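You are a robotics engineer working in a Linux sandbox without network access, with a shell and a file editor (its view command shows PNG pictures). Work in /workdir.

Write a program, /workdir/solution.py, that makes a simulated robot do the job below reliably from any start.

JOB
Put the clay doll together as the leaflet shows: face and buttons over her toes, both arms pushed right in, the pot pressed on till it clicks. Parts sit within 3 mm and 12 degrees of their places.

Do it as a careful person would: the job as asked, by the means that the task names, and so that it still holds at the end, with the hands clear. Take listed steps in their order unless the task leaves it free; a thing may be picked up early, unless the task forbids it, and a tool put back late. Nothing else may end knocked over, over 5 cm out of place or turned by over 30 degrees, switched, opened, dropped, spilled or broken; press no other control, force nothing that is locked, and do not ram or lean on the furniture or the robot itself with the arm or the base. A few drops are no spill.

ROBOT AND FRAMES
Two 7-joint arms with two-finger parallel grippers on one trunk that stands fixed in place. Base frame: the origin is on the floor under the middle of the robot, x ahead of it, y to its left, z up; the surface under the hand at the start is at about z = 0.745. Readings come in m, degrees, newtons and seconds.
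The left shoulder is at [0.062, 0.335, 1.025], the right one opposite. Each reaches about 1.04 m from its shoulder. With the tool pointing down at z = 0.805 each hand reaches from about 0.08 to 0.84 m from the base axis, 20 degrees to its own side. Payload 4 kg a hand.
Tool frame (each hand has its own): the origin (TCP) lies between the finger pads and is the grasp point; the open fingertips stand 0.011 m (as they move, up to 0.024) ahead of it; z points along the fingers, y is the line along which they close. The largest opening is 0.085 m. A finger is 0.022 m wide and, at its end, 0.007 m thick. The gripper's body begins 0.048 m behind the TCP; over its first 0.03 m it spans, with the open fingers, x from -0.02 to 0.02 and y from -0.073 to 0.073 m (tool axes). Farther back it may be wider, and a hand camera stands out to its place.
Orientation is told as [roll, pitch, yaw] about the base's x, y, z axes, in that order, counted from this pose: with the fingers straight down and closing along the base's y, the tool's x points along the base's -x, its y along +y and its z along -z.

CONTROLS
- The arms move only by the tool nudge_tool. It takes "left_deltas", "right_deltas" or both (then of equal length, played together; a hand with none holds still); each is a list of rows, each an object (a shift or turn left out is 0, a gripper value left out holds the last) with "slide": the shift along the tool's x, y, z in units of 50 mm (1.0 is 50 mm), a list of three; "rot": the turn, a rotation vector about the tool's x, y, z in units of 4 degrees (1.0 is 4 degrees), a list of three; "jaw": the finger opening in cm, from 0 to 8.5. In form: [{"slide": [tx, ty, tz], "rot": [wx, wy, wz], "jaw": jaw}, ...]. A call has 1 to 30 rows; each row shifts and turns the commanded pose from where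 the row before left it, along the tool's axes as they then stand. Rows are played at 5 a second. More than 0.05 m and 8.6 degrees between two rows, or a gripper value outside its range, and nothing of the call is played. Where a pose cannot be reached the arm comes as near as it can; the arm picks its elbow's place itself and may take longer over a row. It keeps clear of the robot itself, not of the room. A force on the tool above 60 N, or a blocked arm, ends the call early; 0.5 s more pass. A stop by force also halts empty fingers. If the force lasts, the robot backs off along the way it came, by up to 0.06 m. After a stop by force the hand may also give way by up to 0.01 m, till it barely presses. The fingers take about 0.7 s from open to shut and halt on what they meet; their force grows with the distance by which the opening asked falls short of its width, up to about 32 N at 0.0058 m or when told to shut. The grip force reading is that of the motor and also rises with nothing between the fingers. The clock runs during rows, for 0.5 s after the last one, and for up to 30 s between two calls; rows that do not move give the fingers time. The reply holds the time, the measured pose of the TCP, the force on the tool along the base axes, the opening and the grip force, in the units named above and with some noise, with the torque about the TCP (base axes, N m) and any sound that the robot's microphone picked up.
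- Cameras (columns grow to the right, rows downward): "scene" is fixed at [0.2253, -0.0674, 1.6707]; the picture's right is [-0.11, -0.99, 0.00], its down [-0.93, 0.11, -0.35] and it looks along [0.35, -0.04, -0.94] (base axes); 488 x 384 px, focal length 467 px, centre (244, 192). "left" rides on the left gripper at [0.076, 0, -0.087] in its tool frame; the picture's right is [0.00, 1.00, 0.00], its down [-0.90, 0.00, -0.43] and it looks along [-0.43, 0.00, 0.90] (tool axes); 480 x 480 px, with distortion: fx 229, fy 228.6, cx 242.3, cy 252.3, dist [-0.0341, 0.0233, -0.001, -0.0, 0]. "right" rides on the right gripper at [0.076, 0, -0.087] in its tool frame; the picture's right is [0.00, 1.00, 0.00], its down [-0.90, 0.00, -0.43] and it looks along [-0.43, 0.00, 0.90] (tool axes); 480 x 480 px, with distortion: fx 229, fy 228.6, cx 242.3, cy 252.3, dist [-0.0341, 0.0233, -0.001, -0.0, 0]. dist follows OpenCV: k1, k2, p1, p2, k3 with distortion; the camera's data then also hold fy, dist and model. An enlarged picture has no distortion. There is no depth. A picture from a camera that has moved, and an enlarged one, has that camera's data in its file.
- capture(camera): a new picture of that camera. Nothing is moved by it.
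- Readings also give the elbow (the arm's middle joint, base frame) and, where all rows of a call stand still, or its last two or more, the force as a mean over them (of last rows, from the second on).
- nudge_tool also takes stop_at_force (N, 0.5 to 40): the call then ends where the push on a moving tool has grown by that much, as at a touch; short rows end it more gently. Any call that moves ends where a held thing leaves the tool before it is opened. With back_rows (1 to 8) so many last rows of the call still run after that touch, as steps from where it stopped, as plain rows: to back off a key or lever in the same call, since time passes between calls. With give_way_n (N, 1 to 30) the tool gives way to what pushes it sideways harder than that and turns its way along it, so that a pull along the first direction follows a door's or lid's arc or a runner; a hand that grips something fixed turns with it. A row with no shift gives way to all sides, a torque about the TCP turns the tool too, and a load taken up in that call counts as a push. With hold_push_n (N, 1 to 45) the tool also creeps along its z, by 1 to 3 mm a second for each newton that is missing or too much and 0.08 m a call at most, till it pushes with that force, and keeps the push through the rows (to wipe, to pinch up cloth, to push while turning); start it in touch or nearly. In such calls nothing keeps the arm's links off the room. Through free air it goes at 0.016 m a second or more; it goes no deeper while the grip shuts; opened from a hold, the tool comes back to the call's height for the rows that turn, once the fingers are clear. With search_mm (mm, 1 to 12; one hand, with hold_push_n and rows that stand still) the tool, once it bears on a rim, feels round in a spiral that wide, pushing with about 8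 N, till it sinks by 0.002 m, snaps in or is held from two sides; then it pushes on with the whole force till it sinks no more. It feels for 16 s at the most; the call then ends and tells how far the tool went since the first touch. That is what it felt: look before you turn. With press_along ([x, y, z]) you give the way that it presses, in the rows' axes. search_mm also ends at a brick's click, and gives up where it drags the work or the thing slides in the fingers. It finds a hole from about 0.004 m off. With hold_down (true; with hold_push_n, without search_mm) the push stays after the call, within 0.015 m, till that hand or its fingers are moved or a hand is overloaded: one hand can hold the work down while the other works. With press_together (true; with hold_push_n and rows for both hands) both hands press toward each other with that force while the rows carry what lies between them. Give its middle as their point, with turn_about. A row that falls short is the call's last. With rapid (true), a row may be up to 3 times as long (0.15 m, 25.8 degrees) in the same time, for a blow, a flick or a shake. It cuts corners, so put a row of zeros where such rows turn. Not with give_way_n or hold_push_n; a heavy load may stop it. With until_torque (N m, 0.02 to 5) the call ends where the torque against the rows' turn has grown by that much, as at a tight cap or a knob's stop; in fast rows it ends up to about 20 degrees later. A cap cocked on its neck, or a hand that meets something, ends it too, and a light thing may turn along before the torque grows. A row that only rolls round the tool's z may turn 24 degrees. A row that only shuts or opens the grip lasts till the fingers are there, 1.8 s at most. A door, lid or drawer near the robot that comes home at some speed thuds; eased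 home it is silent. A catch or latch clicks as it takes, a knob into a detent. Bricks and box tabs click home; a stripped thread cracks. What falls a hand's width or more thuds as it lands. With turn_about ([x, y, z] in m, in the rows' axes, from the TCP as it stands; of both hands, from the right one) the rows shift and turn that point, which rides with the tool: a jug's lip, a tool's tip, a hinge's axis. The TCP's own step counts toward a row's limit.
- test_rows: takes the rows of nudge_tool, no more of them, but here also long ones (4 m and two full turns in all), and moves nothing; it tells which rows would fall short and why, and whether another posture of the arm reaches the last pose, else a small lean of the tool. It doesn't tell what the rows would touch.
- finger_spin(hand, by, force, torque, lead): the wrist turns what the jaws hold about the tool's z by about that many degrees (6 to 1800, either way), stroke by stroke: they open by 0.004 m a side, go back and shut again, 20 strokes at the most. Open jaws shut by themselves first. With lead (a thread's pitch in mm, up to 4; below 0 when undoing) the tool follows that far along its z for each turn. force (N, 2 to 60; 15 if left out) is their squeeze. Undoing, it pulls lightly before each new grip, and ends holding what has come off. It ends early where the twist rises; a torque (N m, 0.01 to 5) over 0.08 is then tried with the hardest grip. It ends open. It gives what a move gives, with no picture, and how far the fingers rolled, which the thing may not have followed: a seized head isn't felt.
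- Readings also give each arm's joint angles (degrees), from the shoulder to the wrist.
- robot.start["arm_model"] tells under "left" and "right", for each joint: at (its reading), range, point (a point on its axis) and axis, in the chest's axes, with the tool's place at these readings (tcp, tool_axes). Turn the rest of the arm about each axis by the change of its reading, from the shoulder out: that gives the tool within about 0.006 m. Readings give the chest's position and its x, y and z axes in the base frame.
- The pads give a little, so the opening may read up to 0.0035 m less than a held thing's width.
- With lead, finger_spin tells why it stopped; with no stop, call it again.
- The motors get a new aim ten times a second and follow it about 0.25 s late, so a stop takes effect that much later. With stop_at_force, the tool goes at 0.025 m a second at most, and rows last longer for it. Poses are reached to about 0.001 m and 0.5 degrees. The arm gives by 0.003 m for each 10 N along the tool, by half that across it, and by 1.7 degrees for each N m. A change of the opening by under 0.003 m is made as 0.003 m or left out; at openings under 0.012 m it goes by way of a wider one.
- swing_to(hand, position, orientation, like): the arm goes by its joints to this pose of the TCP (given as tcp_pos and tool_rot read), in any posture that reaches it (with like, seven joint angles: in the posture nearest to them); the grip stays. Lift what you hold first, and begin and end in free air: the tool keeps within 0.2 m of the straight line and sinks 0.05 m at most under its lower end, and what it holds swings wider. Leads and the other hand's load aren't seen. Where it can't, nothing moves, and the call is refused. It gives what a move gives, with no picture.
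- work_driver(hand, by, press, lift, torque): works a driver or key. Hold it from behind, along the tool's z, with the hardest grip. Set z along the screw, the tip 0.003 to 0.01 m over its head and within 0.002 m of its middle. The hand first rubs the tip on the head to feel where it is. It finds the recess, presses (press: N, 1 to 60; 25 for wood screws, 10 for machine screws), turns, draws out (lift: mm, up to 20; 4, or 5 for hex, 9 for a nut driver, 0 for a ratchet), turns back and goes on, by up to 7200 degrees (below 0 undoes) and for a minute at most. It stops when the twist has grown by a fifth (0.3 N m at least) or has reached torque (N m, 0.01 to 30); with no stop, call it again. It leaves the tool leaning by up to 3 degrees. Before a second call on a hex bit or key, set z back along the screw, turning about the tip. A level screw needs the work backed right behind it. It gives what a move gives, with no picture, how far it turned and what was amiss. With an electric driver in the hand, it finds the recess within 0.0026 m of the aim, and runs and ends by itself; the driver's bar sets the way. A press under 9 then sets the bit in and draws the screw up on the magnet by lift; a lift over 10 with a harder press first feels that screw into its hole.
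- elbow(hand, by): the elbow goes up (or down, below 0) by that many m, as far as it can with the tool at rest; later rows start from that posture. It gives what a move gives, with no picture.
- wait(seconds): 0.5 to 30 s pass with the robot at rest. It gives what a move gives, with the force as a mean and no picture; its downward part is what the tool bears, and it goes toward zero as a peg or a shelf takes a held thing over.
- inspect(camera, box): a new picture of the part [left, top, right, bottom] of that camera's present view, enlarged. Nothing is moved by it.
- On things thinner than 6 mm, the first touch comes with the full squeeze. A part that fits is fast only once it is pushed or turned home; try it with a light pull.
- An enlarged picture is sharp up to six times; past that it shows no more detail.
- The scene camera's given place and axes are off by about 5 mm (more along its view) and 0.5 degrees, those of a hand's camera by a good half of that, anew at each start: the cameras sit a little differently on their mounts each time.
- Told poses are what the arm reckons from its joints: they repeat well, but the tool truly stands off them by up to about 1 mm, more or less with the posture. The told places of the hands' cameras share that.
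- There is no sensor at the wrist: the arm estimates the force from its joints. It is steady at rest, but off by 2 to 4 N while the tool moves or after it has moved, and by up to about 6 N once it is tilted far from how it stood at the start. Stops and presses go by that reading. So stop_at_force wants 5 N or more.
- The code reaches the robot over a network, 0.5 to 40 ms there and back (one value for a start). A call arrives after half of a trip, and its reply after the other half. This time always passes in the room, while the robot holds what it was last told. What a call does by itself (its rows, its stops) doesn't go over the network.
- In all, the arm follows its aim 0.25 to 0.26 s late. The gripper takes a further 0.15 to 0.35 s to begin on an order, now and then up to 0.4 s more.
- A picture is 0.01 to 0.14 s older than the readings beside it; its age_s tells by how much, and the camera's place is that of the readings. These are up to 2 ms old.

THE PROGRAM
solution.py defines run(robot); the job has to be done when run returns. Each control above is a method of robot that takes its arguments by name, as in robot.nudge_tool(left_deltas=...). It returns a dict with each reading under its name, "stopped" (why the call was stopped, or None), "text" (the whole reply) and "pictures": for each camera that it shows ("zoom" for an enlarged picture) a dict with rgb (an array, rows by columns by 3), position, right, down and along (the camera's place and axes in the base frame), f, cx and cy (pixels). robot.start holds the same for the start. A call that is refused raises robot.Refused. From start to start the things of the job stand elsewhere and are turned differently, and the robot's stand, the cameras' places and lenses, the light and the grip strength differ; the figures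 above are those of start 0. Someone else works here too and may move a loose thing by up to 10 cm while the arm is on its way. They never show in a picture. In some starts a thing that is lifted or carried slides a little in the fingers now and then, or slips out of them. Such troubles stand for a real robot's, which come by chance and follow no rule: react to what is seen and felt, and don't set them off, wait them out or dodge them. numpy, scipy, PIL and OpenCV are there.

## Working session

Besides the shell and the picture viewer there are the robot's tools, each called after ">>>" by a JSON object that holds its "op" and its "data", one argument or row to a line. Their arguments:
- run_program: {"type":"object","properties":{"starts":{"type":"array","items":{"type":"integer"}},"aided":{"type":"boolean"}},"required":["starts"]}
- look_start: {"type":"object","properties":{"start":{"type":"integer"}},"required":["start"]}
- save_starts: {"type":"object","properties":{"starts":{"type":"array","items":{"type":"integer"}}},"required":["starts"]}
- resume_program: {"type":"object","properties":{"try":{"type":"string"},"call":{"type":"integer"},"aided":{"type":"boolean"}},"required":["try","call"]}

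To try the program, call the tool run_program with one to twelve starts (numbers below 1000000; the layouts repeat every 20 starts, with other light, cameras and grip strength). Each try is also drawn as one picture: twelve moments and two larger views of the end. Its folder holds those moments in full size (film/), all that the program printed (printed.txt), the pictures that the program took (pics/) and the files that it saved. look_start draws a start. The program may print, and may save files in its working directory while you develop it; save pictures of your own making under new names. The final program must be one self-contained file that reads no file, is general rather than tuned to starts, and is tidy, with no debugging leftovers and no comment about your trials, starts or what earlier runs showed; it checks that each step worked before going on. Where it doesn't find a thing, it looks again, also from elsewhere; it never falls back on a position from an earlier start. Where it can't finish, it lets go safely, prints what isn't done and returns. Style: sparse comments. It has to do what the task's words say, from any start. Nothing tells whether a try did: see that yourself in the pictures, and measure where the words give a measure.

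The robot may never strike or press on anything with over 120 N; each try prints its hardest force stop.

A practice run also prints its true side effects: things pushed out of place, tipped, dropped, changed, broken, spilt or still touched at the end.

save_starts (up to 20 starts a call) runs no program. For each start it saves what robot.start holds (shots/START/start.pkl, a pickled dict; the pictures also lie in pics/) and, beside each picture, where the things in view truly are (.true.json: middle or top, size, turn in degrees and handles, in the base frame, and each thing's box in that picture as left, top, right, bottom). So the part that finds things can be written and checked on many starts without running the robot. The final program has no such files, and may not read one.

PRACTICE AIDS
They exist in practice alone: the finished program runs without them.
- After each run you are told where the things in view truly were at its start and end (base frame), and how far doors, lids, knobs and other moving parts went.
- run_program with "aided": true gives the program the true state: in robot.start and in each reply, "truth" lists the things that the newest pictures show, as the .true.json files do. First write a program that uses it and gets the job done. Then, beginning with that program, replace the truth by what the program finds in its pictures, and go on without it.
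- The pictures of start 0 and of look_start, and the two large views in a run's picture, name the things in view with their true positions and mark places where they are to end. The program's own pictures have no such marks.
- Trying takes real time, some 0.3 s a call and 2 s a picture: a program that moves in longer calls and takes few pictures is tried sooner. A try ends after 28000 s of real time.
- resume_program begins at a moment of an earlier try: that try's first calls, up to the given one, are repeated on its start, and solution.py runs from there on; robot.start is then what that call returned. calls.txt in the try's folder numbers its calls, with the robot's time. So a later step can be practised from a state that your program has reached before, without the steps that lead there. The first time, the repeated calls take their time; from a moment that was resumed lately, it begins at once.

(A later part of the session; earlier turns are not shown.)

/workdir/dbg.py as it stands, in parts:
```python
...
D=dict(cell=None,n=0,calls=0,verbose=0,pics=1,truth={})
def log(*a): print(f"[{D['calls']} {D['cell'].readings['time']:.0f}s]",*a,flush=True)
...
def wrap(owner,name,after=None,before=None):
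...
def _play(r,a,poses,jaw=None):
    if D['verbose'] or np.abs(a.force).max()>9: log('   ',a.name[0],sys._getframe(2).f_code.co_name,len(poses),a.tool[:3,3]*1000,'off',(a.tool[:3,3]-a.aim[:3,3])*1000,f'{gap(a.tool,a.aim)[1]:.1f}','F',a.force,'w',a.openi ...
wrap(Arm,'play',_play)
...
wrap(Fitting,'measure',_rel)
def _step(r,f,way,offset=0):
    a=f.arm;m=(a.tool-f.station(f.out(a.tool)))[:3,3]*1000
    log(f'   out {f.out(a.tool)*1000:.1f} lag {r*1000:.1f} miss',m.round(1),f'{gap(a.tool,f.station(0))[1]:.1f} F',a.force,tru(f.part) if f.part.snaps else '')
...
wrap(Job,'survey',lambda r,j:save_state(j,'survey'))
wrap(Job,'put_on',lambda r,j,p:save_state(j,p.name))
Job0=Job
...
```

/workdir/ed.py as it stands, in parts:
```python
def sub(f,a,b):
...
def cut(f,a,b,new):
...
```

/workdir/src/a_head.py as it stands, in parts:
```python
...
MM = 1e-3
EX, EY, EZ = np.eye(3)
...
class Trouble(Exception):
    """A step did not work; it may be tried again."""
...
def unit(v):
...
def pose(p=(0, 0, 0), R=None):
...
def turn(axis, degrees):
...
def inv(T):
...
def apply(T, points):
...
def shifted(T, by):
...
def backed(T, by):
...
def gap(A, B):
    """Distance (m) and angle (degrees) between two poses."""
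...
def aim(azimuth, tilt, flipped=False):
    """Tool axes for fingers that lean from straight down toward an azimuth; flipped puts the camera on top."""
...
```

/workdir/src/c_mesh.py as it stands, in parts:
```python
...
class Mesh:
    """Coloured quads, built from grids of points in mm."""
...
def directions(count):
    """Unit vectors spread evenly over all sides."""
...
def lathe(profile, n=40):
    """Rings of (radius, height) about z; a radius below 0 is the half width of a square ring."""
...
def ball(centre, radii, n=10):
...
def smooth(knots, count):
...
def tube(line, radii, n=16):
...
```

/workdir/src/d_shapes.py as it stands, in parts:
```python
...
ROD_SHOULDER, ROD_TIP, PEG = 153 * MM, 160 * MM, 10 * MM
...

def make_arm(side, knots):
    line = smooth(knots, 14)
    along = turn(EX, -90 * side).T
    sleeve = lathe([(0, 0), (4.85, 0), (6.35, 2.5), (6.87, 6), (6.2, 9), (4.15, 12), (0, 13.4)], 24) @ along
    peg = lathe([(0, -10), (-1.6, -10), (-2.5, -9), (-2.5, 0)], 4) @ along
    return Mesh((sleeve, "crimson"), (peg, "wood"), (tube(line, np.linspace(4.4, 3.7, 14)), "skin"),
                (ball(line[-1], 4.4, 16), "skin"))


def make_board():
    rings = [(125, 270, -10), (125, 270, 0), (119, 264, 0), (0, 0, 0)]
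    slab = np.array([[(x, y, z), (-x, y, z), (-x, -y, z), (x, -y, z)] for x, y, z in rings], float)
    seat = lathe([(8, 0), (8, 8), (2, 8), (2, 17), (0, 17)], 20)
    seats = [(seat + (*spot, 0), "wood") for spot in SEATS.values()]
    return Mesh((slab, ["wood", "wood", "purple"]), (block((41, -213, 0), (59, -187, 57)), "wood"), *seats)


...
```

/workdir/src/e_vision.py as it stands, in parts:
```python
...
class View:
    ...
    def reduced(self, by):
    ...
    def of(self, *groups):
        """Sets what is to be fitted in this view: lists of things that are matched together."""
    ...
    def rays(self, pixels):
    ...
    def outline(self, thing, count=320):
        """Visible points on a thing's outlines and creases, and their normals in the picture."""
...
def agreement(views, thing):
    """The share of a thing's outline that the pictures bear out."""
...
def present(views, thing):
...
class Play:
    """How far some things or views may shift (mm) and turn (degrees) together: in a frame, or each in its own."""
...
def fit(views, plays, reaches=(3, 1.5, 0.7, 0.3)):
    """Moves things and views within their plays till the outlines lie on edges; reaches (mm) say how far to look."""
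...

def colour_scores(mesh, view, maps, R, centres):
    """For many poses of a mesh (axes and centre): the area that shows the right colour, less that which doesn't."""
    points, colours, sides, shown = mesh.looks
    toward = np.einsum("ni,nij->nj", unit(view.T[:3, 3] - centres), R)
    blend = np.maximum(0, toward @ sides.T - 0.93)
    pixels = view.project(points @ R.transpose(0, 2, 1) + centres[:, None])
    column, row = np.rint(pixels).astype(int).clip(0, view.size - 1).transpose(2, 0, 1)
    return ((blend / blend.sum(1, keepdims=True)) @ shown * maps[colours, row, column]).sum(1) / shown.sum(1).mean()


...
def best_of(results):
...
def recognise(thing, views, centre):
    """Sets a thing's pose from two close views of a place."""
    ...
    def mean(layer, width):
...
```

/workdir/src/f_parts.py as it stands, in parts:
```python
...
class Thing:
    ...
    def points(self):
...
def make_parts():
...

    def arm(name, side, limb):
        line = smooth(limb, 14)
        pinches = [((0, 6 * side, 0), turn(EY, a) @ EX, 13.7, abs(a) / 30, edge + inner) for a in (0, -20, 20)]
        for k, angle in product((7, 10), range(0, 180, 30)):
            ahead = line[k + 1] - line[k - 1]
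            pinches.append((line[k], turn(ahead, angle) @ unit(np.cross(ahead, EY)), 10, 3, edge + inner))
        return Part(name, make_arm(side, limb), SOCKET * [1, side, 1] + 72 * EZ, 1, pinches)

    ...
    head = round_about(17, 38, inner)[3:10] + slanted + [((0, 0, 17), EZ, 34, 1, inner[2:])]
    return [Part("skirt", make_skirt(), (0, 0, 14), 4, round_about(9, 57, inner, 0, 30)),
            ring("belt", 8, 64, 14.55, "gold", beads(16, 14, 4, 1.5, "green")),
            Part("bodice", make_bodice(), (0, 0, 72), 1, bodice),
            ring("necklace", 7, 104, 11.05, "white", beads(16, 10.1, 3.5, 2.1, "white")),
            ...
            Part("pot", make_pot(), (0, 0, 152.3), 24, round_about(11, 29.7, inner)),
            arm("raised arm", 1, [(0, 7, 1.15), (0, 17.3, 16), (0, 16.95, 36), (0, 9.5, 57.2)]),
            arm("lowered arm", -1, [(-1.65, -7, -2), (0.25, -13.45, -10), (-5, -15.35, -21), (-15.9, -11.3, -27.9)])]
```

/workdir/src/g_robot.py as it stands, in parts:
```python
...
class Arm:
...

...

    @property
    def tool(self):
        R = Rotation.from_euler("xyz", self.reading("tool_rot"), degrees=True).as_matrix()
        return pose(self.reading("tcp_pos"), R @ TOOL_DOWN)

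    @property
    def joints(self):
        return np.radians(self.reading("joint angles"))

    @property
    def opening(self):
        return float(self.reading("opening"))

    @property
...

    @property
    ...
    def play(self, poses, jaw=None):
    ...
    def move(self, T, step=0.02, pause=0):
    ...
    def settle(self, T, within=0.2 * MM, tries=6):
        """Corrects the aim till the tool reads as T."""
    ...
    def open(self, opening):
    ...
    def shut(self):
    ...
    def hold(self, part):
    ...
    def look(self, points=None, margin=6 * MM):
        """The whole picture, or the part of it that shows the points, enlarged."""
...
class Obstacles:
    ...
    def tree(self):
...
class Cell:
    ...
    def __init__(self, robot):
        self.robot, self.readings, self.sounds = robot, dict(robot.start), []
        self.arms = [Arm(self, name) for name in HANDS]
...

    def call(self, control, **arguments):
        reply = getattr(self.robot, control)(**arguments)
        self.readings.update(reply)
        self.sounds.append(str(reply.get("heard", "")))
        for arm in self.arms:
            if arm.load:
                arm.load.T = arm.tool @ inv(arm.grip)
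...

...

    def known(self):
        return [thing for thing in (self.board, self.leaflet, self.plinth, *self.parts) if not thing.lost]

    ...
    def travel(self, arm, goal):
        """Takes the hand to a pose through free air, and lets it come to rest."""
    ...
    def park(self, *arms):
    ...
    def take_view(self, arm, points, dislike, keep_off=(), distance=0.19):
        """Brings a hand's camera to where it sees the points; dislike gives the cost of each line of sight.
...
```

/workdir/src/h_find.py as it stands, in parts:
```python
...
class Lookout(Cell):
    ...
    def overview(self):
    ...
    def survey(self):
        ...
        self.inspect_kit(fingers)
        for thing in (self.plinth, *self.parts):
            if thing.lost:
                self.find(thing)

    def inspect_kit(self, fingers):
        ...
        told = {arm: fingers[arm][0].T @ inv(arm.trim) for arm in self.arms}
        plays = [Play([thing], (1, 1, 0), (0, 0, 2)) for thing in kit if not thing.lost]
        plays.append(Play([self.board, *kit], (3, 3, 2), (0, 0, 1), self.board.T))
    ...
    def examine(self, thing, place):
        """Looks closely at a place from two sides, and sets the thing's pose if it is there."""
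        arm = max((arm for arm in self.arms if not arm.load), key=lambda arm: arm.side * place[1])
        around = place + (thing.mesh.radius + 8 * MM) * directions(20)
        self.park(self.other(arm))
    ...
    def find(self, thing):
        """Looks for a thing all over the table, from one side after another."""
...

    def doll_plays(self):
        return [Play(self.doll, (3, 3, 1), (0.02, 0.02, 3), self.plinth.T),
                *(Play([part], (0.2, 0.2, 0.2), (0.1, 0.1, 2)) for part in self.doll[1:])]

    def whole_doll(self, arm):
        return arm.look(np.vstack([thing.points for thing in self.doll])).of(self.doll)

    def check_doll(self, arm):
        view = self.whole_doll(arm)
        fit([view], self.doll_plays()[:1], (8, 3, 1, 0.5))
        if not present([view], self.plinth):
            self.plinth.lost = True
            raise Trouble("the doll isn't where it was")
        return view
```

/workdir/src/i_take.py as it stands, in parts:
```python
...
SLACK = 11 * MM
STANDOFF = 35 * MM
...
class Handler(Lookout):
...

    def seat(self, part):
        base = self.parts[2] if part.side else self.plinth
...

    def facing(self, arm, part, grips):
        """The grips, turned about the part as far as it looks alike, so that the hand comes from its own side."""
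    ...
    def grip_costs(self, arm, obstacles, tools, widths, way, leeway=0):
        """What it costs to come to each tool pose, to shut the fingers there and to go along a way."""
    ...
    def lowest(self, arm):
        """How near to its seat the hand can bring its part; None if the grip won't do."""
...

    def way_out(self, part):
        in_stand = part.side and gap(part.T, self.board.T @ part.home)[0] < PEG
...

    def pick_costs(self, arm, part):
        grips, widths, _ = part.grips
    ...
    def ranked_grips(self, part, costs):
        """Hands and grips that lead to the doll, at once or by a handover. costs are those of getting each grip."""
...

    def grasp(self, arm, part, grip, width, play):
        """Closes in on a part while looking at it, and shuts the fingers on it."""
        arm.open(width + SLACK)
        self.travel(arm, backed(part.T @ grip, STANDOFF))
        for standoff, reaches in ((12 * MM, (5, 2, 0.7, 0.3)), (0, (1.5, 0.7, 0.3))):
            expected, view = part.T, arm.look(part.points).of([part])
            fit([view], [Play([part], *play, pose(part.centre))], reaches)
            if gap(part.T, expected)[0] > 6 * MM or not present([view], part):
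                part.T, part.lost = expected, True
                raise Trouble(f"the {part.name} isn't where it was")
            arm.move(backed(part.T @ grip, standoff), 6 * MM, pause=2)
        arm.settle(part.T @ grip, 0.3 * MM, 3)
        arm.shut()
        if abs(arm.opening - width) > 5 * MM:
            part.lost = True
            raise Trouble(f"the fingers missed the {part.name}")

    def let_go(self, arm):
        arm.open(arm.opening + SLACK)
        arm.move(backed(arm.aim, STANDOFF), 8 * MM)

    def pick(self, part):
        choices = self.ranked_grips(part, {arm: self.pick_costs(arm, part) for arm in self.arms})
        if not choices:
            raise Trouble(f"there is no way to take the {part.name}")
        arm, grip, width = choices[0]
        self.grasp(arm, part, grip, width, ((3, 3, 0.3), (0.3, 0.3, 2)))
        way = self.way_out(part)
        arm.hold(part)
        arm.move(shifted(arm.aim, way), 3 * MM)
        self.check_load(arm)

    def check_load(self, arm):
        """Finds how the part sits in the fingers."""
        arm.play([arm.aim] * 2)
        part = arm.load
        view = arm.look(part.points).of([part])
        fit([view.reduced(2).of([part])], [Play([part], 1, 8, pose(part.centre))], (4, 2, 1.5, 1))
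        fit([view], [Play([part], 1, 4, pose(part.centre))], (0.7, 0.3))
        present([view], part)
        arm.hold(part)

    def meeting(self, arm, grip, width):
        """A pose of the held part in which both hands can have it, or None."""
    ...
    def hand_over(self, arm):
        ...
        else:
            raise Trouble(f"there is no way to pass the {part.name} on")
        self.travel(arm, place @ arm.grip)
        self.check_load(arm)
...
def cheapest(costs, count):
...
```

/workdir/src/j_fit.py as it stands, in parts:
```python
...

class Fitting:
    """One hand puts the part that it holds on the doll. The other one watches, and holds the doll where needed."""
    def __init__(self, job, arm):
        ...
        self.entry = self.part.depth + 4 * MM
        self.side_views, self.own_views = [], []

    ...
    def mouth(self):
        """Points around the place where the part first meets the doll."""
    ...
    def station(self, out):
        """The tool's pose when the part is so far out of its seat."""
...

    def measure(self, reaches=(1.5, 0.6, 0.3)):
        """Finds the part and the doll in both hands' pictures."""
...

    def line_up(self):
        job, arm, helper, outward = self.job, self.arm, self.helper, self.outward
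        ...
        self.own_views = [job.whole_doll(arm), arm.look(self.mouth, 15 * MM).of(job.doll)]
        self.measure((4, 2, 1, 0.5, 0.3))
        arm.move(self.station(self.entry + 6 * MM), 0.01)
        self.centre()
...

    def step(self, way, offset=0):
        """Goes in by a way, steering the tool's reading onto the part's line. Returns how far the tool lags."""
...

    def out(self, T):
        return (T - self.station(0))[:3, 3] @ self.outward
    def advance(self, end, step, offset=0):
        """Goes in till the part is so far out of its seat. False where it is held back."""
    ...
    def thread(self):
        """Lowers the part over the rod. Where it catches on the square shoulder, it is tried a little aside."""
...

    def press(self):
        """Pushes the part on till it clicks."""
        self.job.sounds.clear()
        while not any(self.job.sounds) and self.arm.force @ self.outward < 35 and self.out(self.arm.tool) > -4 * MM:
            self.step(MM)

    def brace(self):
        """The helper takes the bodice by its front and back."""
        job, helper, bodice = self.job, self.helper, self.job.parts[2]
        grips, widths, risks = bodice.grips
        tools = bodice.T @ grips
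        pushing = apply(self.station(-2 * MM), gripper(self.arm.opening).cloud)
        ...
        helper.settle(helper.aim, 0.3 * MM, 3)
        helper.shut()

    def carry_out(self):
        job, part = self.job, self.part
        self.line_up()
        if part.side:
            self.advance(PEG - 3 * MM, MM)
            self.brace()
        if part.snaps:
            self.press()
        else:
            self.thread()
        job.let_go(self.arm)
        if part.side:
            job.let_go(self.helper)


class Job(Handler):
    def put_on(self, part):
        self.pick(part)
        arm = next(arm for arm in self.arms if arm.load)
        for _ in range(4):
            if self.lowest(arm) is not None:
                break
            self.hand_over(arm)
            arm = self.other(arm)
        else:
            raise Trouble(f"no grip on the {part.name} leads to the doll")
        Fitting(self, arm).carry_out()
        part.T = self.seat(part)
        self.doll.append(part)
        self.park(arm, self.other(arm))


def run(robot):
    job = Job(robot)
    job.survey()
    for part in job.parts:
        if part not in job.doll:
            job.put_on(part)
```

```bash
cd /workdir; cat > /tmp/e.py <<'EOF'
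from ed import *
cut('src/d_shapes.py','def make_arm(','def make_board','''def make_arm(side, knots, bangle):
    line, fine = smooth(knots, 14), smooth(knots, 201)
    along = turn(EX, -90 * side).T
    sleeve = lathe([(0, 0), (5.1, 0), (6.5, 2.5), (6.9, 6), (6.05, 9), (3.5, 12), (0, 12.8)], 24) @ along
    peg = lathe([(0, -10), (-1.6, -10), (-2.5, -9), (-2.5, 0)], 4) @ along
    return Mesh((sleeve, "crimson"), (peg, "wood"), (tube(line, np.linspace(4.3, 3.65, 14)), "skin"),
                (tube(fine[list(bangle)], [4.4, 4.4]), "gold"), (ball(line[-1], 4.4, 16), "skin"))


''')
sub('src/d_shapes.py','(59, -187, 57)','(59, -187, 56.6)')
sub('src/f_parts.py','def arm(name, side, limb):','def arm(name, side, limb, bangle):')
sub('src/f_parts.py','make_arm(side, limb)','make_arm(side, limb, bangle)')
sub('src/f_parts.py','[(0, 7, 1.15), (0, 17.3, 16), (0, 16.95, 36), (0, 9.5, 57.2)]','[(0.1, 6.8, 0.1), (-0.5, 17.25, 16.4), (-1, 17, 35.4), (0, 9.55, 56.65)], (166, 175)')
sub('src/f_parts.py','[(-1.65, -7, -2), (0.25, -13.45, -10), (-5, -15.35, -21), (-15.9, -11.3, -27.9)]','[(-2.1, -7.2, -1.2), (-0.3, -14.2, -12.7), (-6.5, -14.8, -21.9), (-15.9, -11.05, -27.75)],\n                (158, 169)')
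sub('src/f_parts.py','47.8]','47.5]')
sub('src/e_vision.py','def colour_scores(','''def follow(views, thing, mm=3, degrees=8):
    """Refits a thing that may have moved a little, searching wider while that does better. False if it is gone."""
    start, results = thing.T, []
    small = [view.reduced(2).of([thing]) for view in views]
    for reaches in ((), (3, 2, 1), (8, 4, 2, 1.5, 1)):
        thing.T = start
        fit(small, [Play([thing], mm, degrees, pose(thing.centre))], reaches)
        fit(views, [Play([thing], np.divide(mm, 2), np.divide(degrees, 2), pose(thing.centre))], (1, 0.5, 0.3))
        results.append((agreement(views, thing) - 0.005 * len(reaches), thing.T))
        if results[-1][0] > 0.8:
            break
    thing.T = best_of(results)
    return present(views, thing)


def colour_scores(''')
sub('src/h_find.py','''plays = [Play([thing], (1, 1, 0), (0, 0, 2)) for thing in kit if not thing.lost]''','''plays = [Play([thing], (1, 1, 0), (0, 0, 2)) for thing in kit[:-2] if not thing.lost]''')
sub('src/h_find.py','''        for thing in (self.plinth, *self.parts):
            if thing.lost:
                self.find(thing)
''','''        if self.plinth.lost:
            self.find_doll()
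        for part in self.parts:
            if part.lost:
                with suppress(Trouble):
                    self.find(part)
''')
cut('src/h_find.py','    def doll_plays(self):',None,'''    def doll_plays(self):
        return [Play(self.doll, (3, 3, 1), (0.02, 0.02, 3), self.plinth.T),
                *(Play([part], (0.2, 0.2, 0.2), (0.1, 0.1, 2)) for part in self.doll[1:])]

    def move_doll(self, T):
        """Sets the plinth's pose, and takes along what is on it."""
        change = T @ inv(self.plinth.T)
        for thing in self.doll:
            thing.T = change @ thing.T

    def whole_doll(self, arm, margin=6 * MM):
        return arm.look(np.vstack([thing.points for thing in self.doll]), margin).of(self.doll)

    def check_doll(self, arm):
        expected, view = self.plinth.T, self.whole_doll(arm)
        fit([view], self.doll_plays()[:1], (8, 3, 1, 0.5))
        self.plinth.lost = not present([view], self.plinth)
        if self.plinth.lost:
            self.move_doll(expected)
            raise Trouble("the doll isn't where it was")
        return view

    def find_doll(self):
        """Finds the standing doll by its colours, then which way it is turned by its outline."""
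        def likeliest(views, reach, step):
            steps = np.arange(-reach, reach + MM, step)
            shifts = np.array(list(product(steps, steps, [0])))
            score = sum(colour_scores(thing.mesh, view, view.likeness, np.tile(thing.T[:3, :3], (len(shifts), 1, 1)),
                                      thing.centre + shifts) for thing in self.doll[:2] for view in views)
            return shifted(self.plinth.T, shifts[score.argmax()])

        self.park(*self.arms)
        self.move_doll(likeliest(self.overview(), 0.15, 6 * MM))
        self.plinth.lost = False
        arm = self.free_hand(self.plinth.centre)
        self.take_view(arm, self.plinth.points[::50], lambda rays: 10 * (rays[..., 2] + 0.7) ** 2 - rays[..., 0], distance=0.26)
        view = self.whole_doll(arm, 20 * MM)
        self.move_doll(likeliest([view], 24 * MM, 2 * MM))
        fit([view], self.doll_plays()[:1], (4, 2, 1))
        T, results = self.plinth.T, []
        for angle in range(-180, 180, 10):
            self.move_doll(T @ pose(R=turn(EZ, angle)))
            fit([view], self.doll_plays()[:1], (1.5, 0.7))
            results.append((sum(agreement([view], thing) for thing in self.doll if thing.turns == 1), self.plinth.T))
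        self.move_doll(best_of(results))
        self.check_doll(arm)

    def seat(self, part):
        """The pose that a part has on the finished doll."""
        bodice = self.parts[2]
        return bodice.T @ pose(part.place - bodice.place) if part.side else self.plinth.T @ pose(part.place)

    def misfit(self, part):
        """How far a part stands out of its seat, how far beside its line, and by what angle it is turned from it."""
        T = inv(self.seat(part)) @ part.T
        out = T[:3, 3] @ part.outward
        angle = min(gap(T, pose(R=turn(EZ, 360 * k / part.turns)))[1] for k in range(part.turns))
        return out, np.linalg.norm(T[:3, 3] - out * part.outward), angle

    def engaged(self, part):
        out, aside, angle = self.misfit(part)
        return not part.lost and -3 * MM < out < part.depth and aside < 3 * MM and angle < 15

    def check_seat(self, arm, part):
        """Looks whether a part is home. If it is only part way on the doll its pose is set, else it counts as lost."""
        front, outward = self.plinth.T[:3, 0], self.plinth.T[:3, :3] @ part.outward
        part.T, part.lost = self.seat(part), False
        self.take_view(arm, part.points[::20], lambda rays: 10 * (rays @ outward + 0.15) ** 2 - 3 * rays @ front)
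        part.lost = True
        self.check_doll(arm)
        part.T = self.seat(part)
        view = arm.look(np.vstack([part.points, part.points + part.depth * outward]), 12 * MM)
        fit([view.of(self.doll + [part])], [Play([view], 1, 0)], (1.5, 0.7, 0.3))
        for out in (0, part.depth - 6 * MM):
            part.T = shifted(self.seat(part), out * outward)
            if follow([view.of([part])], part, 0.3 + 3 * np.abs(outward), 2):
                part.lost = False
                out, aside, angle = self.misfit(part)
                return abs(out) < (1.2 if part.snaps else 2) * MM and aside < 2 * MM and angle < 10
        return False
''')
sub('src/h_find.py','''        arm = max((arm for arm in self.arms if not arm.load), key=lambda arm: arm.side * place[1])
''','''        arm = self.free_hand(place)
''')
sub('src/g_robot.py','''    def known(self):''','''    def free_hand(self, place):
        return max((arm for arm in self.arms if not arm.load), key=lambda arm: arm.side * place[1])

    def known(self):''')
sub('src/g_robot.py','''        reply = getattr(self.robot, control)(**arguments)
''','''        try:
            reply = getattr(self.robot, control)(**arguments)
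        except self.robot.Refused as refusal:
            raise Trouble(f"{control} was refused: {refusal}") from refusal
''')
sub('src/g_robot.py','''self.sounds.append(str(reply.get("heard", "")))''','''self.clicks += any(word in str(reply.get("heard")) for word in ("snap", "click"))''')
sub('src/g_robot.py','''self.sounds = robot, dict(robot.start), []''','''self.clicks = robot, dict(robot.start), 0''')
cut('src/i_take.py','    def seat(self, part):','    def facing','')
cut('src/i_take.py','    def way_out(self, part):','    def pick_costs','''    def in_stand(self, part):
        return part.side and gap(part.T, self.board.T @ part.home)[0] < PEG

    def way_out(self, part):
        if self.engaged(part):
            return np.zeros(3)
        return self.board.T[:3, :3] @ part.outward * (PEG + 5 * MM) if self.in_stand(part) else 25 * MM * EZ

''')
cut('src/i_take.py','    def grasp(self','    def meeting','''    def grasp(self, arm, part, grip, width, play):
        """Closes in on a part while looking at it, and shuts the fingers on it."""
        arm.open(width + SLACK)
        self.travel(arm, backed(part.T @ grip, STANDOFF))
        retreat = arm.aim
        try:
            for standoff in (12 * MM, 0):
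                expected = part.T
                if not follow([arm.look(part.points).of([part])], part, *play) or gap(part.T, expected)[0] > 6 * MM:
                    part.T = expected
                    raise Trouble(f"the {part.name} isn't where it was")
                arm.move(backed(part.T @ grip, standoff), 6 * MM, pause=2)
            arm.settle(part.T @ grip, 0.3 * MM, 3)
            arm.shut()
            if abs(arm.opening - width) > 5 * MM:
                raise Trouble(f"the fingers missed the {part.name}")
        except Trouble:
            part.lost = self.other(arm).load is not part
            arm.open(width + SLACK)
            arm.move(retreat, 8 * MM)
            raise

    def let_go(self, arm):
        arm.open(arm.opening + SLACK)
        arm.move(backed(arm.aim, STANDOFF), 8 * MM)

    def pick(self, part):
        choices = self.ranked_grips(part, {arm: self.pick_costs(arm, part) for arm in self.arms})
        if not choices:
            raise Trouble(f"there is no way to take the {part.name}")
        arm, grip, width = choices[0]
        self.park(self.other(arm))
        in_stand, way = self.in_stand(part), self.way_out(part)
        self.grasp(arm, part, grip, width, ((3, 3, 0.5), 0.05 if in_stand else (0.3, 0.3, 2)))
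        arm.hold(part)
        if in_stand:
            self.draw_out(arm, way)
        else:
            arm.move(shifted(arm.aim, way), 3 * MM)
        return arm

    def draw_out(self, arm, way):
        """Levels an arm that sags in its stand and draws it out. The hand yields sideways, so the board stays put."""
        part = arm.load
        arm.move(pose(part.T[:3, 3], self.board.T[:3, :3]) @ arm.grip, pause=1)
        for _ in range(8):
            lag = (arm.tool - arm.aim)[:3, 3]
            arm.move(shifted(arm.aim, way / 8 + 0.3 * (lag - unit(way) * (lag @ unit(way)))))

    def check_load(self, arm):
        """Finds how the part sits in the fingers; with the other hand's camera too if it has slid far."""
        arm.play([arm.aim] * 2)
        part, other = arm.load, self.other(arm)
        if not follow([arm.look(part.points).of([part])], part, 2):
            self.park(other)
            self.travel(arm, pose((0.45, 0.1 * arm.side, 1.02), aim(-90 * arm.side, 45, True)))
            around = part.centre + (part.mesh.radius + 15 * MM) * directions(20)
            self.take_view(other, around, lambda rays: 8 * (rays @ arm.tool[:3, 1]) ** 2, [arm.tool])
            views = [hand.look(around) for hand in (arm, other)]
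            recognise(part, views, part.centre)
            if not present(views, part):
                self.put_down(arm)
                raise Trouble(f"the {part.name} can't be made out in the fingers")
        arm.hold(part)

    def put_down(self, arm):
        """Sets the part down on a free spot of the board."""
        part, obstacles = arm.load, self.obstacles([arm.load], self.other(arm))
        load = apply(inv(arm.grip), part.cloud)
        spots = apply(self.board.T, list(product(np.arange(-0.08, 0.09, 0.02), np.arange(-0.22, 0.23, 0.02), [0.01])))
        spots = spots[np.argsort(-obstacles.tree.query(spots)[0])[:30]]
        axes = [aim(-90 * arm.side + a, tilt, flipped) for a, tilt, flipped in product((-30, 0, 30), (5, 25, 45), (0, 1))]
        poses = np.array([pose(spot - R @ load.mean(0) * [1, 1, 0] - ((load @ R[2]).min() + 8 * MM) * EZ, R)
                          for spot in spots for R in axes])
        costs = self.grip_costs(arm, obstacles, poses, [arm.opening] * len(poses), 25 * MM * EZ)
        for T in poses[cheapest(costs - 3 * (poses @ inv(arm.grip))[:, 2, 2] + np.linspace(0, 2, len(poses)), 1)]:
            self.travel(arm, shifted(T, 25 * MM * EZ))
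            arm.move(T, 4 * MM)
            self.let_go(arm)
            part.lost = True

''')
sub('src/i_take.py','''        else:
            raise Trouble(f"there is no way to pass''','''        else:
            self.put_down(arm)
            raise Trouble(f"there is no way to pass''')
sub('src/i_take.py','''        self.travel(arm, place @ arm.grip)''','''        self.park(other)
        self.travel(arm, place @ arm.grip)''')
cut('src/j_fit.py','    def measure(self','    def line_up','''    def measure(self):
        """Finds the part and the doll in both hands' pictures."""
        job, part = self.job, self.part
        now = [hand.look(np.vstack([part.points, self.mouth])).of([part]) for hand in (self.arm, self.helper)]
        now[1].T = self.side_views[0].T
        follow(now, part)
        self.fit_views([view.of(job.doll, [part]) for view in now], (1.5, 0.6, 0.3))
        if not present(now, part):
            raise Trouble(f"the {part.name} has slid in the fingers")
        self.arm.hold(part)
        return now

    def fit_views(self, now, reaches):
        pivot = pose(self.mouth.mean(0))
        plays = [Play([self.part], 2, 5, pose(self.part.centre)), Play(self.side_views + now[1:], 1.5, 0.2, pivot),
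                 Play(self.own_views + now[:1], 0, 0.1, pivot), *self.job.doll_plays()]
        fit(self.own_views + self.side_views + now, plays, reaches)

''')
sub('src/j_fit.py','''        self.measure((4, 2, 1, 0.5, 0.3))
''','''        self.fit_views([], (4, 2, 1, 0.5))
        self.measure()
        if job.lowest(arm) is None:
            raise Trouble(f"the {self.part.name} has turned in the fingers")
''')
cut('src/j_fit.py','    def step(self','    def out(self','''    @property
    def lag(self):
        """How far the tool is held back from its aim."""
        return (self.arm.tool - self.arm.aim)[:3, 3] @ self.outward

    def step(self, way, offset=0, steering=0.5):
        """Goes in by a way, steering the tool's reading onto the part's line."""
        arm, outward = self.arm, self.outward
        miss = (self.station(0) - arm.tool)[:3, 3] + offset
        arm.move(shifted(arm.aim, steering * (miss - outward * (miss @ outward)) - way * outward), 4 * MM)
        return self.lag

''')
cut('src/j_fit.py','    def press(self','    def brace','''    def press(self):
        """Pushes the part on till it clicks, and eases off."""
        clicks = self.job.clicks
        while self.job.clicks == clicks and self.arm.force @ self.outward < HARDEST_PUSH and self.out(self.arm.aim) > -0.025:
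            self.step(MM, steering=0)
        self.step(MM, steering=0)
        for _ in range(6):
            if self.step(-self.lag, steering=0) < 0.6 * MM:
                break

''')
sub('src/j_fit.py','class Fitting:','HARDEST_PUSH = 30\n\n\nclass Fitting:')
sub('src/j_fit.py','''        helper.shut()
''','''        self.braced = True
        helper.shut()
''')
sub('src/j_fit.py','self.side_views, self.own_views = [], []','self.side_views, self.own_views, self.braced = [], [], False')
cut('src/j_fit.py','    def carry_out(self',None,'''    def carry_out(self):
        job, part = self.job, self.part
        try:
            if not job.engaged(part):
                self.line_up()
                if part.snaps and not self.advance(part.depth - 3 * MM, MM):
                    raise Trouble(f"the {part.name} doesn't go on")
            if part.side:
                self.brace()
            if part.snaps:
                self.press()
            else:
                self.thread()
            job.let_go(self.arm)
        finally:
            if self.arm.load and job.engaged(part):
                self.arm.move(self.station(self.entry + 6 * MM), 4 * MM)
            if self.braced:
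                job.let_go(self.helper)


class Job(Handler):
    def put_on(self, part):
        """One attempt to get a part home, from wherever it is."""
        if self.plinth.lost:
            self.find_doll()
        if part.lost:
            self.park(*self.arms)
            if self.check_seat(self.free_hand(self.plinth.centre), part):
                return
        if part.lost:
            self.find(part)
        arm = next((arm for arm in self.arms if arm.load), None) or self.pick(part)
        self.check_load(arm)
        for _ in range(3):
            if not self.engaged(part) and self.lowest(arm) is None:
                self.hand_over(arm)
                arm = self.other(arm)
        if not self.engaged(part) and self.lowest(arm) is None:
            self.put_down(arm)
            raise Trouble(f"no grip on the {part.name} leads to the doll")
        Fitting(self, arm).carry_out()
        self.park(arm)
        if not self.check_seat(self.other(arm), part):
            raise Trouble(f"the {part.name} isn't home")

    def assemble(self):
        insist(self.survey, 3)
        for part in self.parts:
            if part not in self.doll:
                insist(lambda: self.put_on(part), 8)
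                self.add(part)

    def add(self, part):
        self.doll.append(part)

    def stand_clear(self):
        for arm in sorted(self.arms, key=lambda arm: arm.load is not None):
            with suppress(Trouble):
                if arm.load:
                    self.put_down(arm)
                self.park(arm)


def insist(step, tries):
    for _ in range(tries - 1):
        try:
            return step()
        except Trouble as trouble:
            print(f"Trying again: {trouble}.")
    return step()


def run(robot):
    job = Job(robot)
    try:
        job.assemble()
        print("The doll is together.")
    except Trouble as trouble:
        print(f"Not done: {', '.join(part.name for part in job.parts if part not in job.doll)} ({trouble}).")
    finally:
        job.stand_clear()
''')
sub('dbg.py',"wrap(Job,'put_on',","wrap(Job,'add',")
sub('dbg.py',"def _step(r,f,way,offset=0):","def _step(r,f,way,offset=0,steering=0):")
sub('dbg.py',"'F',a.force,tru" if False else "if D['verbose'] or np.abs(a.force).max()>9:","if D['verbose'] or np.abs(a.force).max()>9 and sys._getframe(3).f_code.co_name!='step' or sys._getframe(3).f_code.co_name=='draw_out':")
open('/workdir/dbg.py','a').write('''wrap(Lookout,'check_seat',lambda r,s,a,p:log('SEAT',p.name,r,np.array(s.misfit(p))*[1000,1000,1]))
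for n in('put_down','hand_over','find','find_doll'): wrap(Job0,n,None,lambda *a,n=n:log('>>>',n.upper()))
wrap(Job0,'put_on');wrap(Fitting,'carry_out')
wrap(Fitting,'brace',lambda r,f:log('  braced',f.helper.opening,f.helper.force,f.arm.force))
''')
EOF
./py /tmp/e.py; ./build.sh dbg.py
```

```text
1898 solution.py
```

>>> {"op": "resume_program", "data": {
  "try": "015_start0",
  "call": 550,
  "aided": true
}}

```text
start 0: the program ran to its end; ended at 1123 s after 339 calls; force stops 0; side effects: none; picture: runs/018_start0/film.png
truly, at the start (base frame, m): doll skirt middle [0.628, 0.04, 0.788], turned -90.0 degrees; doll belt middle [0.523, 0.12, 0.767], turned -90.0 degrees; doll bodice middle [0.628, 0.12, 0.779], turned -90.0 degrees; doll necklace middle [0.523, 0.04, 0.766], turned -90.0 degrees; doll head middle [0.48, -0.193, 0.772], turned 12.0 degrees; head pad middle [0.523, -0.29, 0.766], turned -90.0 degrees; raised arm middle [0.628, -0.264, 0.83], turned -90.0 degrees; lowered arm middle [0.62, -0.303, 0.789], turned -90.0 degrees; doll pot middle [0.681, -0.128, 0.767], turned -16.0 degrees; doll plinth middle [0.578, -0.085, 0.835], turned -90.0 degrees; doll board middle [0.578, -0.085, 0.778], turned -90.0 degrees
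truly, at the end (base frame, m): doll skirt middle [0.549, -0.158, 0.794], turned -92.0 degrees; doll belt middle [0.549, -0.157, 0.823], turned -92.0 degrees; doll bodice middle [0.549, -0.157, 0.843], turned -92.0 degrees; doll necklace middle [0.549, -0.157, 0.862], turned -92.0 degrees; doll head middle [0.554, -0.157, 0.883], turned -92.0 degrees; head pad middle [0.549, -0.157, 0.903], turned -92.0 degrees; raised arm middle [0.55, -0.132, 0.876], turned -94.0 degrees; lowered arm middle [0.679, -0.042, 0.763], turned -121.0 degrees; doll pot middle [0.549, -0.157, 0.92], turned -17.0 degrees; doll plinth middle [0.549, -0.157, 0.835], turned -92.0 degrees; doll board middle [0.579, -0.085, 0.778], turned -90.0 degrees; orange t-shirt middle [0.721, 0.355, 0.777], its own corners (two of the hem, then the upper outer ends) [[0.642, 0.35, 0.746], [0.714, 0.358, 0.746], [0.77, 0.256, 0.746], [0.666, 0.432, 0.746]], the middle of its top edge [0.805, 0.332, 0.75], 20% lying open
 [ 544.14 -270.59  856.23] az 88 tilt 50 cam 0.8 [-45.  58. -44.  92. -15.  53. 112.] [  7.  -5.  13.   0. -13.   4.  11.] [0.]
[860 1075s] present 0.71 0.80 lowered arm [ 545.74 -243.62  847.81] [-12.48 -10.58  -3.33] TRUE d[0.82 1.46 1.44] yaw -5.0 tilt 17
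[860 1075s] present 0.77 0.80 lowered arm [ 545.71 -243.51  847.83] [-12.52 -11.4   -3.55] TRUE d[0.95 1.57 1.4 ] yaw -5.0 tilt 17
[860 1075s]   REL [  2.76 -69.21  -0.78] [-12.45 -11.46  -0.23] doll -2.6 TRUE d[-0.71  0.09  0.15] yaw -3.0 tilt 0
[866 1082s] present 0.72 0.70 lowered arm [ 545.52 -188.75  848.34] [-0.48  0.67 -3.36] TRUE d[0.41 0.98 0.83] yaw -3.0 tilt 0
[866 1082s] present 0.70 0.69 lowered arm [ 545.44 -188.79  848.33] [-0.13  0.49 -3.06] TRUE d[0.39 0.98 0.77] yaw -3.0 tilt 0
[866 1082s]   REL [ -0.73 -14.61  -0.07] [-0.09  0.41  0.38] doll -2.6 TRUE d[-0.7   0.14  0.07] yaw -3.0 tilt 0
[870 1087s]    out 13.4 lag -1.1 miss [ 0.3 -0.  -0.2] 0.2 F [-1.6  0.1 -0.5] TRUE d[0.61 1.12 1.48] yaw -3.0 tilt 0
[871 1088s]    out 12.2 lag -1.5 miss [ 0.  -0.  -0.3] 0.2 F [-2.   0.3 -1.9] TRUE d[0.41 1.42 1.38] yaw -3.0 tilt 0
[872 1088s]    out 11.3 lag -1.4 miss [ 0.4 -0.  -0.3] 0.2 F [ 0.4  0.2 -1.8] TRUE d[0.81 0.22 1.38] yaw -3.0 tilt 0
[873 1089s]    out 10.2 lag -1.5 miss [ 0.2 -0.   0.7] 0.2 F [ 0.3  0.2 -0.9] TRUE d[0.71 0.32 1.38] yaw -3.0 tilt 0
[874 1090s]    out 9.7 lag -1.1 miss [-0.5  0.  -0.2] 0.2 F [-0.5  0.  -2.1] TRUE d[1.06 0.96 1.51] yaw -3.0 tilt 0
[875 1091s]    out 9.4 lag -0.5 miss [-0.4  0.  -0. ] 0.2 F [-0.7 -0.9 -2.1] TRUE d[1.16 1.26 0.71] yaw -3.0 tilt 0
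[876 1091s]    out 8.0 lag -0.9 miss [ 0.4 -0.   1. ] 0.2 F [-2.2 -1.1 -0.3] TRUE d[1.02 0.54 1.71] yaw -3.0 tilt 0
[877 1092s]    out 7.9 lag -0.0 miss [ 0.6 -0.   0.8] 0.2 F [-0.5 -3.5  2.8] TRUE d[0.26 0.68 1.54] yaw -3.0 tilt 0
[878 1093s]    out 7.3 lag 0.3 miss [ 0.4 -0.   1.1] 0.4 F [ 1.1 -3.3  2.9] TRUE d[1.21 0.32 0.87] yaw -3.0 tilt 0
[878 1093s] TROUBLE in brace : there is no way to hold the doll
Not done: lowered arm (there is no way to hold the doll).
[881 1102s]   travel left [ 450.  270. 1040.] az -75 tilt 20 cam 0.3 [-24.  11. -21. 100. -17.  66.  85.] [ -8.   1. -10.  -0.   2.  -0.  -3.] [0.]
[881 1102s] >>> PUT_DOWN
[884 1113s]   travel right [659.9  -78.38 821.74] az 90 tilt 45 cam 0.7 [-15.  66. -40.  70. -12.  48.  95.] [ 2. -2.  5.  0. -6.  1.  4.] [0.]
[889 1123s]   travel right [ 450. -270. 1040.] az 75 tilt 20 cam 0.3 [-36.  13. -36. 100. -13.  66.  81.] [ 4. -1.  5.  0. -1.  0.  2.] [0.]
```

```bash
cd /workdir; ./lg 018 550 735 "travel|present|Trying|draw_out.*zz" | sed -E 's/ yaw / y/; s/ tilt / t/' | cut -c1-140
```

```text
[550 720s] GRASP raised arm left az -86 t38 axis [-1. 0. -0.02] centre in tool [9.29 -0.89 22.07]
[561 753s] shut 0.0084 [1.2 -1.9 -1.3]
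[562 754s] l move 2 [627.9 -245.6 842.2] off [0.57 -0.18 0.11] 0.1 F [-0.5 1. -3.7] w 0.0084
[563 754s] l move 1 [627.9 -245.5 842.2] off [0.4 -1.95 0.08] 0.2 F [-0.5 -1.4 -5.6] w 0.0084
[564 755s] l move 1 [628.1 -244.1 842.4] off [0.48 -2.43 0.25] 0.3 F [-0.2 -3.9 -6.] w 0.0084
[565 756s] l move 1 [628.7 -242.1 842.2] off [0.94 -2.3 -0.02] 0.3 F [-0.3 -4.4 -6.6] w 0.0084
[566 757s] l move 1 [628.9 -240.7 841.9] off [0.86 -2.78 -0.32] 0.3 F [-0.5 -4.2 -6.1] w 0.0084
[567 757s] l move 1 [629.3 -238.4 842.2] off [1. -2.35 0.08] 0.3 F [-0.6 -4.6 -6.7] w 0.0084
[568 758s] l move 1 [629.6 -236.1 842.2] off [1. -1.93 0.06] 0.1 F [0. -4.1 -6.7] w 0.0084
[569 759s] l move 1 [630.3 -233. 844.6] off [1.4 -0.7 2.44] 0.3 F [1.9 -0.6 -0.9] w 0.0084
[570 760s] l move 1 [630.8 -230.9 845.3] off [1.48 -0.48 2.41] 0.3 F [1.7 -0.8 -1.1] w 0.0084
[583 776s] REL [-4.14 74.04 -0.68] [-3.35 0.06 -3.59] doll -0.5 d[0.5 0.27 -0.04] y0.0 t0
[589 784s] REL [-0.21 14.28 0.11] [0.02 -0.3 0.35] doll -0.4 d[0.54 0.16 -0.15] y0.0 t0
[593 788s] out 12.8 lag 0.0 miss [-0.1 0. 0.] 0.3 F [1.8 0.2 -1.8] d[0.44 -0.09 -0.49] y-1.0 t1
[594 789s] out 11.9 lag 0.1 miss [-0.3 0. 0.1] 0.3 F [2. 0.7 -1.5] d[0.24 0.01 -0.39] y-1.0 t1
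[595 790s] out 10.5 lag -0.4 miss [0.6 -0. -0.1] 0.3 F [1.3 1.1 -1.8] d[0.14 -0.39 -0.59] y-1.0 t1
[596 790s] out 9.8 lag -0.1 miss [0.5 -0. 0.2] 0.3 F [1.4 1.9 -1.1] d[1.04 -0.09 -0.29] y-1.0 t1
[597 791s] out 9.4 lag 0.4 miss [0.1 -0. 0.2] 0.4 F [2.6 2.7 -1.] d[0.57 -0.48 -0.29] y-1.0 t1
[598 792s] out 9.1 lag 1.1 miss [-0.1 0. 0.2] 0.3 F [2.1 3.5 -0.7] d[0.34 0.21 -0.29] y-1.0 t1
[599 792s] out 7.4 lag 0.4 miss [-0.1 0. 1.2] 0.3 F [2. 4.3 0.3] d[0.34 -0.49 -0.29] y-1.0 t1
[610 814s] braced 0.0235 [1.7 1.4 -0.2] [1.6 2.6 -0.8]
[611 815s] out 7.1 lag 1.1 miss [-0. 0. 0.] 0.3 F [1.2 4. 0.9] d[0.44 -0.79 -0.49] y-1.0 t1
[612 816s] out 6.9 lag 1.9 miss [0.1 -0. 0.1] 0.3 F [1. 5.3 1.7] d[0.54 0.03 -0.42] y-1.0 t1
[613 816s] out 6.1 lag 2.1 miss [-0. 0. 0.4] 0.4 F [0.8 6.5 1.8] d[0.43 -0.75 -1.15] y-1.0 t1
[614 817s] out 5.9 lag 2.9 miss [0.1 0. 0.5] 0.4 F [0.7 7.1 1.8] d[0.53 -0.95 -1.05] y-1.0 t1
[615 818s] out 5.7 lag 3.7 miss [0.3 -0. 0.8] 0.4 F [0.5 8.4 2.2] d[0.76 -0.13 -0.78] y-1.0 t1
[616 818s] out 5.3 lag 4.3 miss [0.5 -0. 0.9] 0.5 F [0.4 9.9 2.6] d[0.93 -0.51 -0.71] y-1.0 t1
[617 819s] out 4.9 lag 4.9 miss [0.7 -0. 1.] 0.5 F [0.2 10.2 2.3] d[1.13 0.09 -0.61] y-1.0 t1
[618 820s] out 4.2 lag 5.2 miss [0.7 -0. 1.4] 0.5 F [-0.6 11.8 4.] d[1.13 -0.59 -0.25] y-1.0 t1
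[619 820s] out 3.9 lag 5.9 miss [0.9 -0. 1.4] 0.5 F [-0.7 12.1 3.9] d[0.33 0.11 -0.25] y-1.0 t1
[620 821s] out 3.3 lag 6.3 miss [1.2 -0. 1.6] 0.6 F [-1.1 12.9 4.5] d[0.63 -0.48 -0.08] y-1.0 t1
[621 822s] out 3.2 lag 7.2 miss [1. -0. 1.6] 0.7 F [-0.5 12.8 3.7] d[0.49 -0.57 -0.08] y-1.0 t1
[622 822s] out 2.6 lag 7.6 miss [1. -0. 1.6] 0.8 F [-0.8 14.1 4.6] d[0.49 -0.15 -0.11] y-1.0 t1
[623 823s] out 1.9 lag 7.9 miss [1.8 -0. 2.] 0.8 F [-2.3 15.3 5.4] d[0.25 0.16 -0.74] y-2.0 t1
[624 824s] out 1.6 lag 8.6 miss [1.8 -0. 1.9] 0.8 F [-2.1 16. 6.3] d[0.29 -0.15 -0.81] y-2.0 t1
[625 825s] out 1.1 lag 9.1 miss [2. -0. 1.8] 0.8 F [-2.3 16.9 6.8] d[0.49 -0.63 -0.94] y-2.0 t1
[626 825s] out 0.7 lag 9.7 miss [2.2 -0. 1.9] 0.8 F [-2.5 17.3 6.7] d[0.69 -0.03 -0.84] y-2.0 t1
[627 826s] out 0.1 lag 10.1 miss [2.4 -0. 2.1] 0.9 F [-2.8 17.9 7.] d[0.88 -0.61 -0.67] y-2.0 t1
[628 827s] out -3.5 lag 7.5 miss [1.8 -0. 1.3] 0.7 F [-0.6 14.5 5.1] d[0.26 -0.27 -0.38] y-2.0 t1
[629 828s] out -4.1 lag 7.9 miss [1.9 -0. 1.6] 0.8 F [-0.8 15.6 5.7] d[0.39 -0.83 -0.14] y-2.0 t1
[630 828s] out -4.3 lag 8.7 miss [2. -0. 1.5] 0.9 F [-1.2 16.3 6.7] d[0.49 -0.03 -0.24] y-2.0 t1
[631 829s] out -4.8 lag 9.2 miss [2.1 -0. 1.6] 0.9 F [-1.4 17.4 7.3] d[0.62 -0.53 -0.14] y-2.0 t1
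[632 830s] out -5.5 lag 9.5 miss [2.1 -0. 1.6] 0.8 F [-1.6 17.4 7.2] d[0.59 -0.23 -0.14] y-2.0 t1
[633 830s] out -6.8 lag 9.2 miss [2.2 -0. 1.8] 0.8 F [-1.6 17.5 7.] d[0.69 -0.53 0.06] y-2.0 t1
[634 831s] out -7.8 lag 9.2 miss [2.3 -0. 1.6] 0.9 F [-1.8 17.9 6.8] d[0.78 -0.51 -0.17] y-2.0 t1
[635 832s] out -8.0 lag 10.0 miss [2.3 -0. 1.5] 0.9 F [-1.6 17.5 6.7] d[0.78 -0.71 -0.27] y-2.0 t1
[636 832s] out -9.1 lag 9.9 miss [2.2 -0. 1.4] 0.8 F [-1.7 17.4 6.8] d[0.69 0.17 -0.34] y-2.0 t1
[637 833s] out -9.6 lag 10.4 miss [2.4 -0. 1.5] 0.9 F [-2.4 18.2 7.2] d[0.92 -0.31 -0.27] y-2.0 t1
[638 834s] out -10.5 lag 10.5 miss [2.7 -0. 1.8] 1.0 F [-2.9 18.9 7.4] d[0.21 -0.19 -1.] y-2.0 t1
[639 834s] out -10.8 lag 11.2 miss [2.5 -0. 1.8] 1.1 F [-2.2 19.1 7.1] d[1.05 -0.49 -1.] y-2.0 t1
[640 835s] out -11.4 lag 11.6 miss [2.9 -0. 2.3] 1.1 F [-2.1 20. 7.2] d[0.45 -0.09 -0.5] y-2.0 t1
[641 836s] out -11.7 lag 12.3 miss [3.1 -0. 2.4] 1.1 F [-2.6 20.9 8.2] d[0.65 -0.39 -0.4] y-2.0 t1
[642 837s] out -12.5 lag 12.5 miss [3.1 -0. 2.3] 1.2 F [-2.9 21.5 8.6] d[0.64 -0.17 -0.53] y-2.0 t2
[643 837s] out -12.9 lag 13.1 miss [3.5 -0. 2.7] 1.2 F [-2.8 21.7 8.5] d[1.04 -0.57 -0.13] y-3.0 t2
[644 839s] out -9.2 lag 3.7 miss [2.1 -0. 1.1] 0.6 F [1.8 6.1 3.5] d[0.63 -0.02 -0.48] y-3.0 t1
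[645 839s] out -8.4 lag 0.8 miss [1.7 -0. 1.2] 0.6 F [2.7 2. 2.9] d[1.24 -0.3 -0.25] y-3.0 t1
[646 840s] out -7.9 lag 0.5 miss [1.6 -0. 1.3] 0.6 F [2.7 1.8 2.8] d[1.14 0.2 -0.15] y-3.0 t1
[657 863s] SEAT raised arm True [-0.07 0.21 0.56]
[657 863s] === SAVED raised arm
[657 863s] GRASP lowered arm right az 89 t38 axis [1. 0. 0.] centre in tool [1.03 -6.7 31.74]
[669 889s] shut 0.0137 [1. -0.7 -0.6]
[670 890s] r move 2 [629. -322.2 815.3] off [-0.17 -0.11 0.11] 0.1 F [-0.2 0.5 2.6] w 0.0137
[671 891s] r move 1 [629. -322.3 815.2] off [-0.12 1.66 -0.03] 0.2 F [0.4 2.6 2.3] w 0.0137
[672 891s] r move 1 [629.1 -324.8 815.] off [0.01 1.04 -0.22] 0.2 F [-1.7 0.5 4.7] w 0.0137
[673 892s] r move 1 [629.1 -326.6 815.] off [0.01 1.11 -0.15] 0.2 F [0.2 1.2 3.7] w 0.0137
[674 893s] r move 1 [629. -328.4 815.] off [-0.09 1.19 -0.11] 0.2 F [0.2 3.6 1.9] w 0.0137
[675 894s] r move 1 [629.3 -330.5 814.9] off [0.23 0.96 -0.17] 0.2 F [0. 2.1 2.1] w 0.0137
[676 894s] r move 1 [628.5 -332.7 813.6] off [-0.64 0.64 -1.42] 0.2 F [0.1 1. -3.] w 0.0137
[677 895s] r move 1 [628.5 -335.1 813.6] off [-0.45 0.11 -1.] 0.1 F [-0.6 1.3 -1.3] w 0.0137
[678 896s] r move 1 [628.3 -336.8 812.7] off [-0.51 0.29 -1.6] 0.1 F [0.8 -0.1 -1.2] w 0.0137
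[692 914s] REL [-12.07 -67.75 -2.89] [-0.43 -0.2 1.15] doll 0.7 d[-0.11 -0.35 -0.28] y1.0 t0
[698 922s] REL [0.5 -13.82 -0.66] [-0.1 1.29 0.26] doll 0.7 d[-0.12 -0.19 -0.37] y1.0 t0
[702 925s] REL [0.05 -14.22 -0.54] [-0.24 -0.87 0.09] doll 0.6 d[-0.11 -0.25 -0.26] y1.0 t0
[706 930s] out 12.7 lag -0.9 miss [-0. 0. 0.8] 0.4 F [0.1 -0.8 -3.1] d[0.43 1.21 1.95] y-1.0 t1
[707 931s] out 12.7 lag 0.0 miss [-0.1 0. -0.2] 0.4 F [0.9 -0.1 -1.2] d[0.33 1.21 1.95] y-1.0 t1
[708 932s] out 11.3 lag -0.5 miss [0.3 -0. -0.5] 0.4 F [-1. -0.4 -0.1] d[0.73 0.61 1.65] y-1.0 t1
[709 932s] out 10.2 lag -0.6 miss [0.2 -0. -0.5] 0.4 F [-0.1 0.7 -0.6] d[0.63 0.71 1.65] y-1.0 t1
[710 933s] out 9.4 lag -0.5 miss [0. 0. 0.7] 0.4 F [0.4 0.6 -1.] d[0.53 1.51 1.85] y-1.0 t1
[711 934s] out 9.1 lag 0.2 miss [0.5 -0. -0.1] 0.4 F [0.6 -1. -2.] d[1.03 0.81 1.05] y-1.0 t1
[712 934s] out 8.4 lag 0.4 miss [0. -0. 0.4] 0.4 F [1.2 -2.4 -1.5] d[0.58 0.52 1.54] y-1.0 t1
[713 935s] out 7.1 lag 0.1 miss [0. 0. 1.] 0.5 F [1.8 -2.6 -0.5] d[0.53 0.86 1.18] y-1.0 t1
[713 935s] TROUBLE in brace : there is no way to hold the doll
[725 943s] REL [-8.17 -68.56 -4.15] [-1.09 0.65 -0.84] doll 0.6 d[0.08 -0.07 -0.24] y1.0 t0
[731 950s] REL [-0.5 -13.47 -0.52] [-0.51 -0.73 -0.64] doll 0.7 d[0.07 -0.12 -0.18] y1.0 t0
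[735 956s] out 12.4 lag -1.1 miss [-0. 0. 0.5] 0.4 F [0.5 0.1 -0.8] d[1.1 0.45 1.2] y0.0 t0
```

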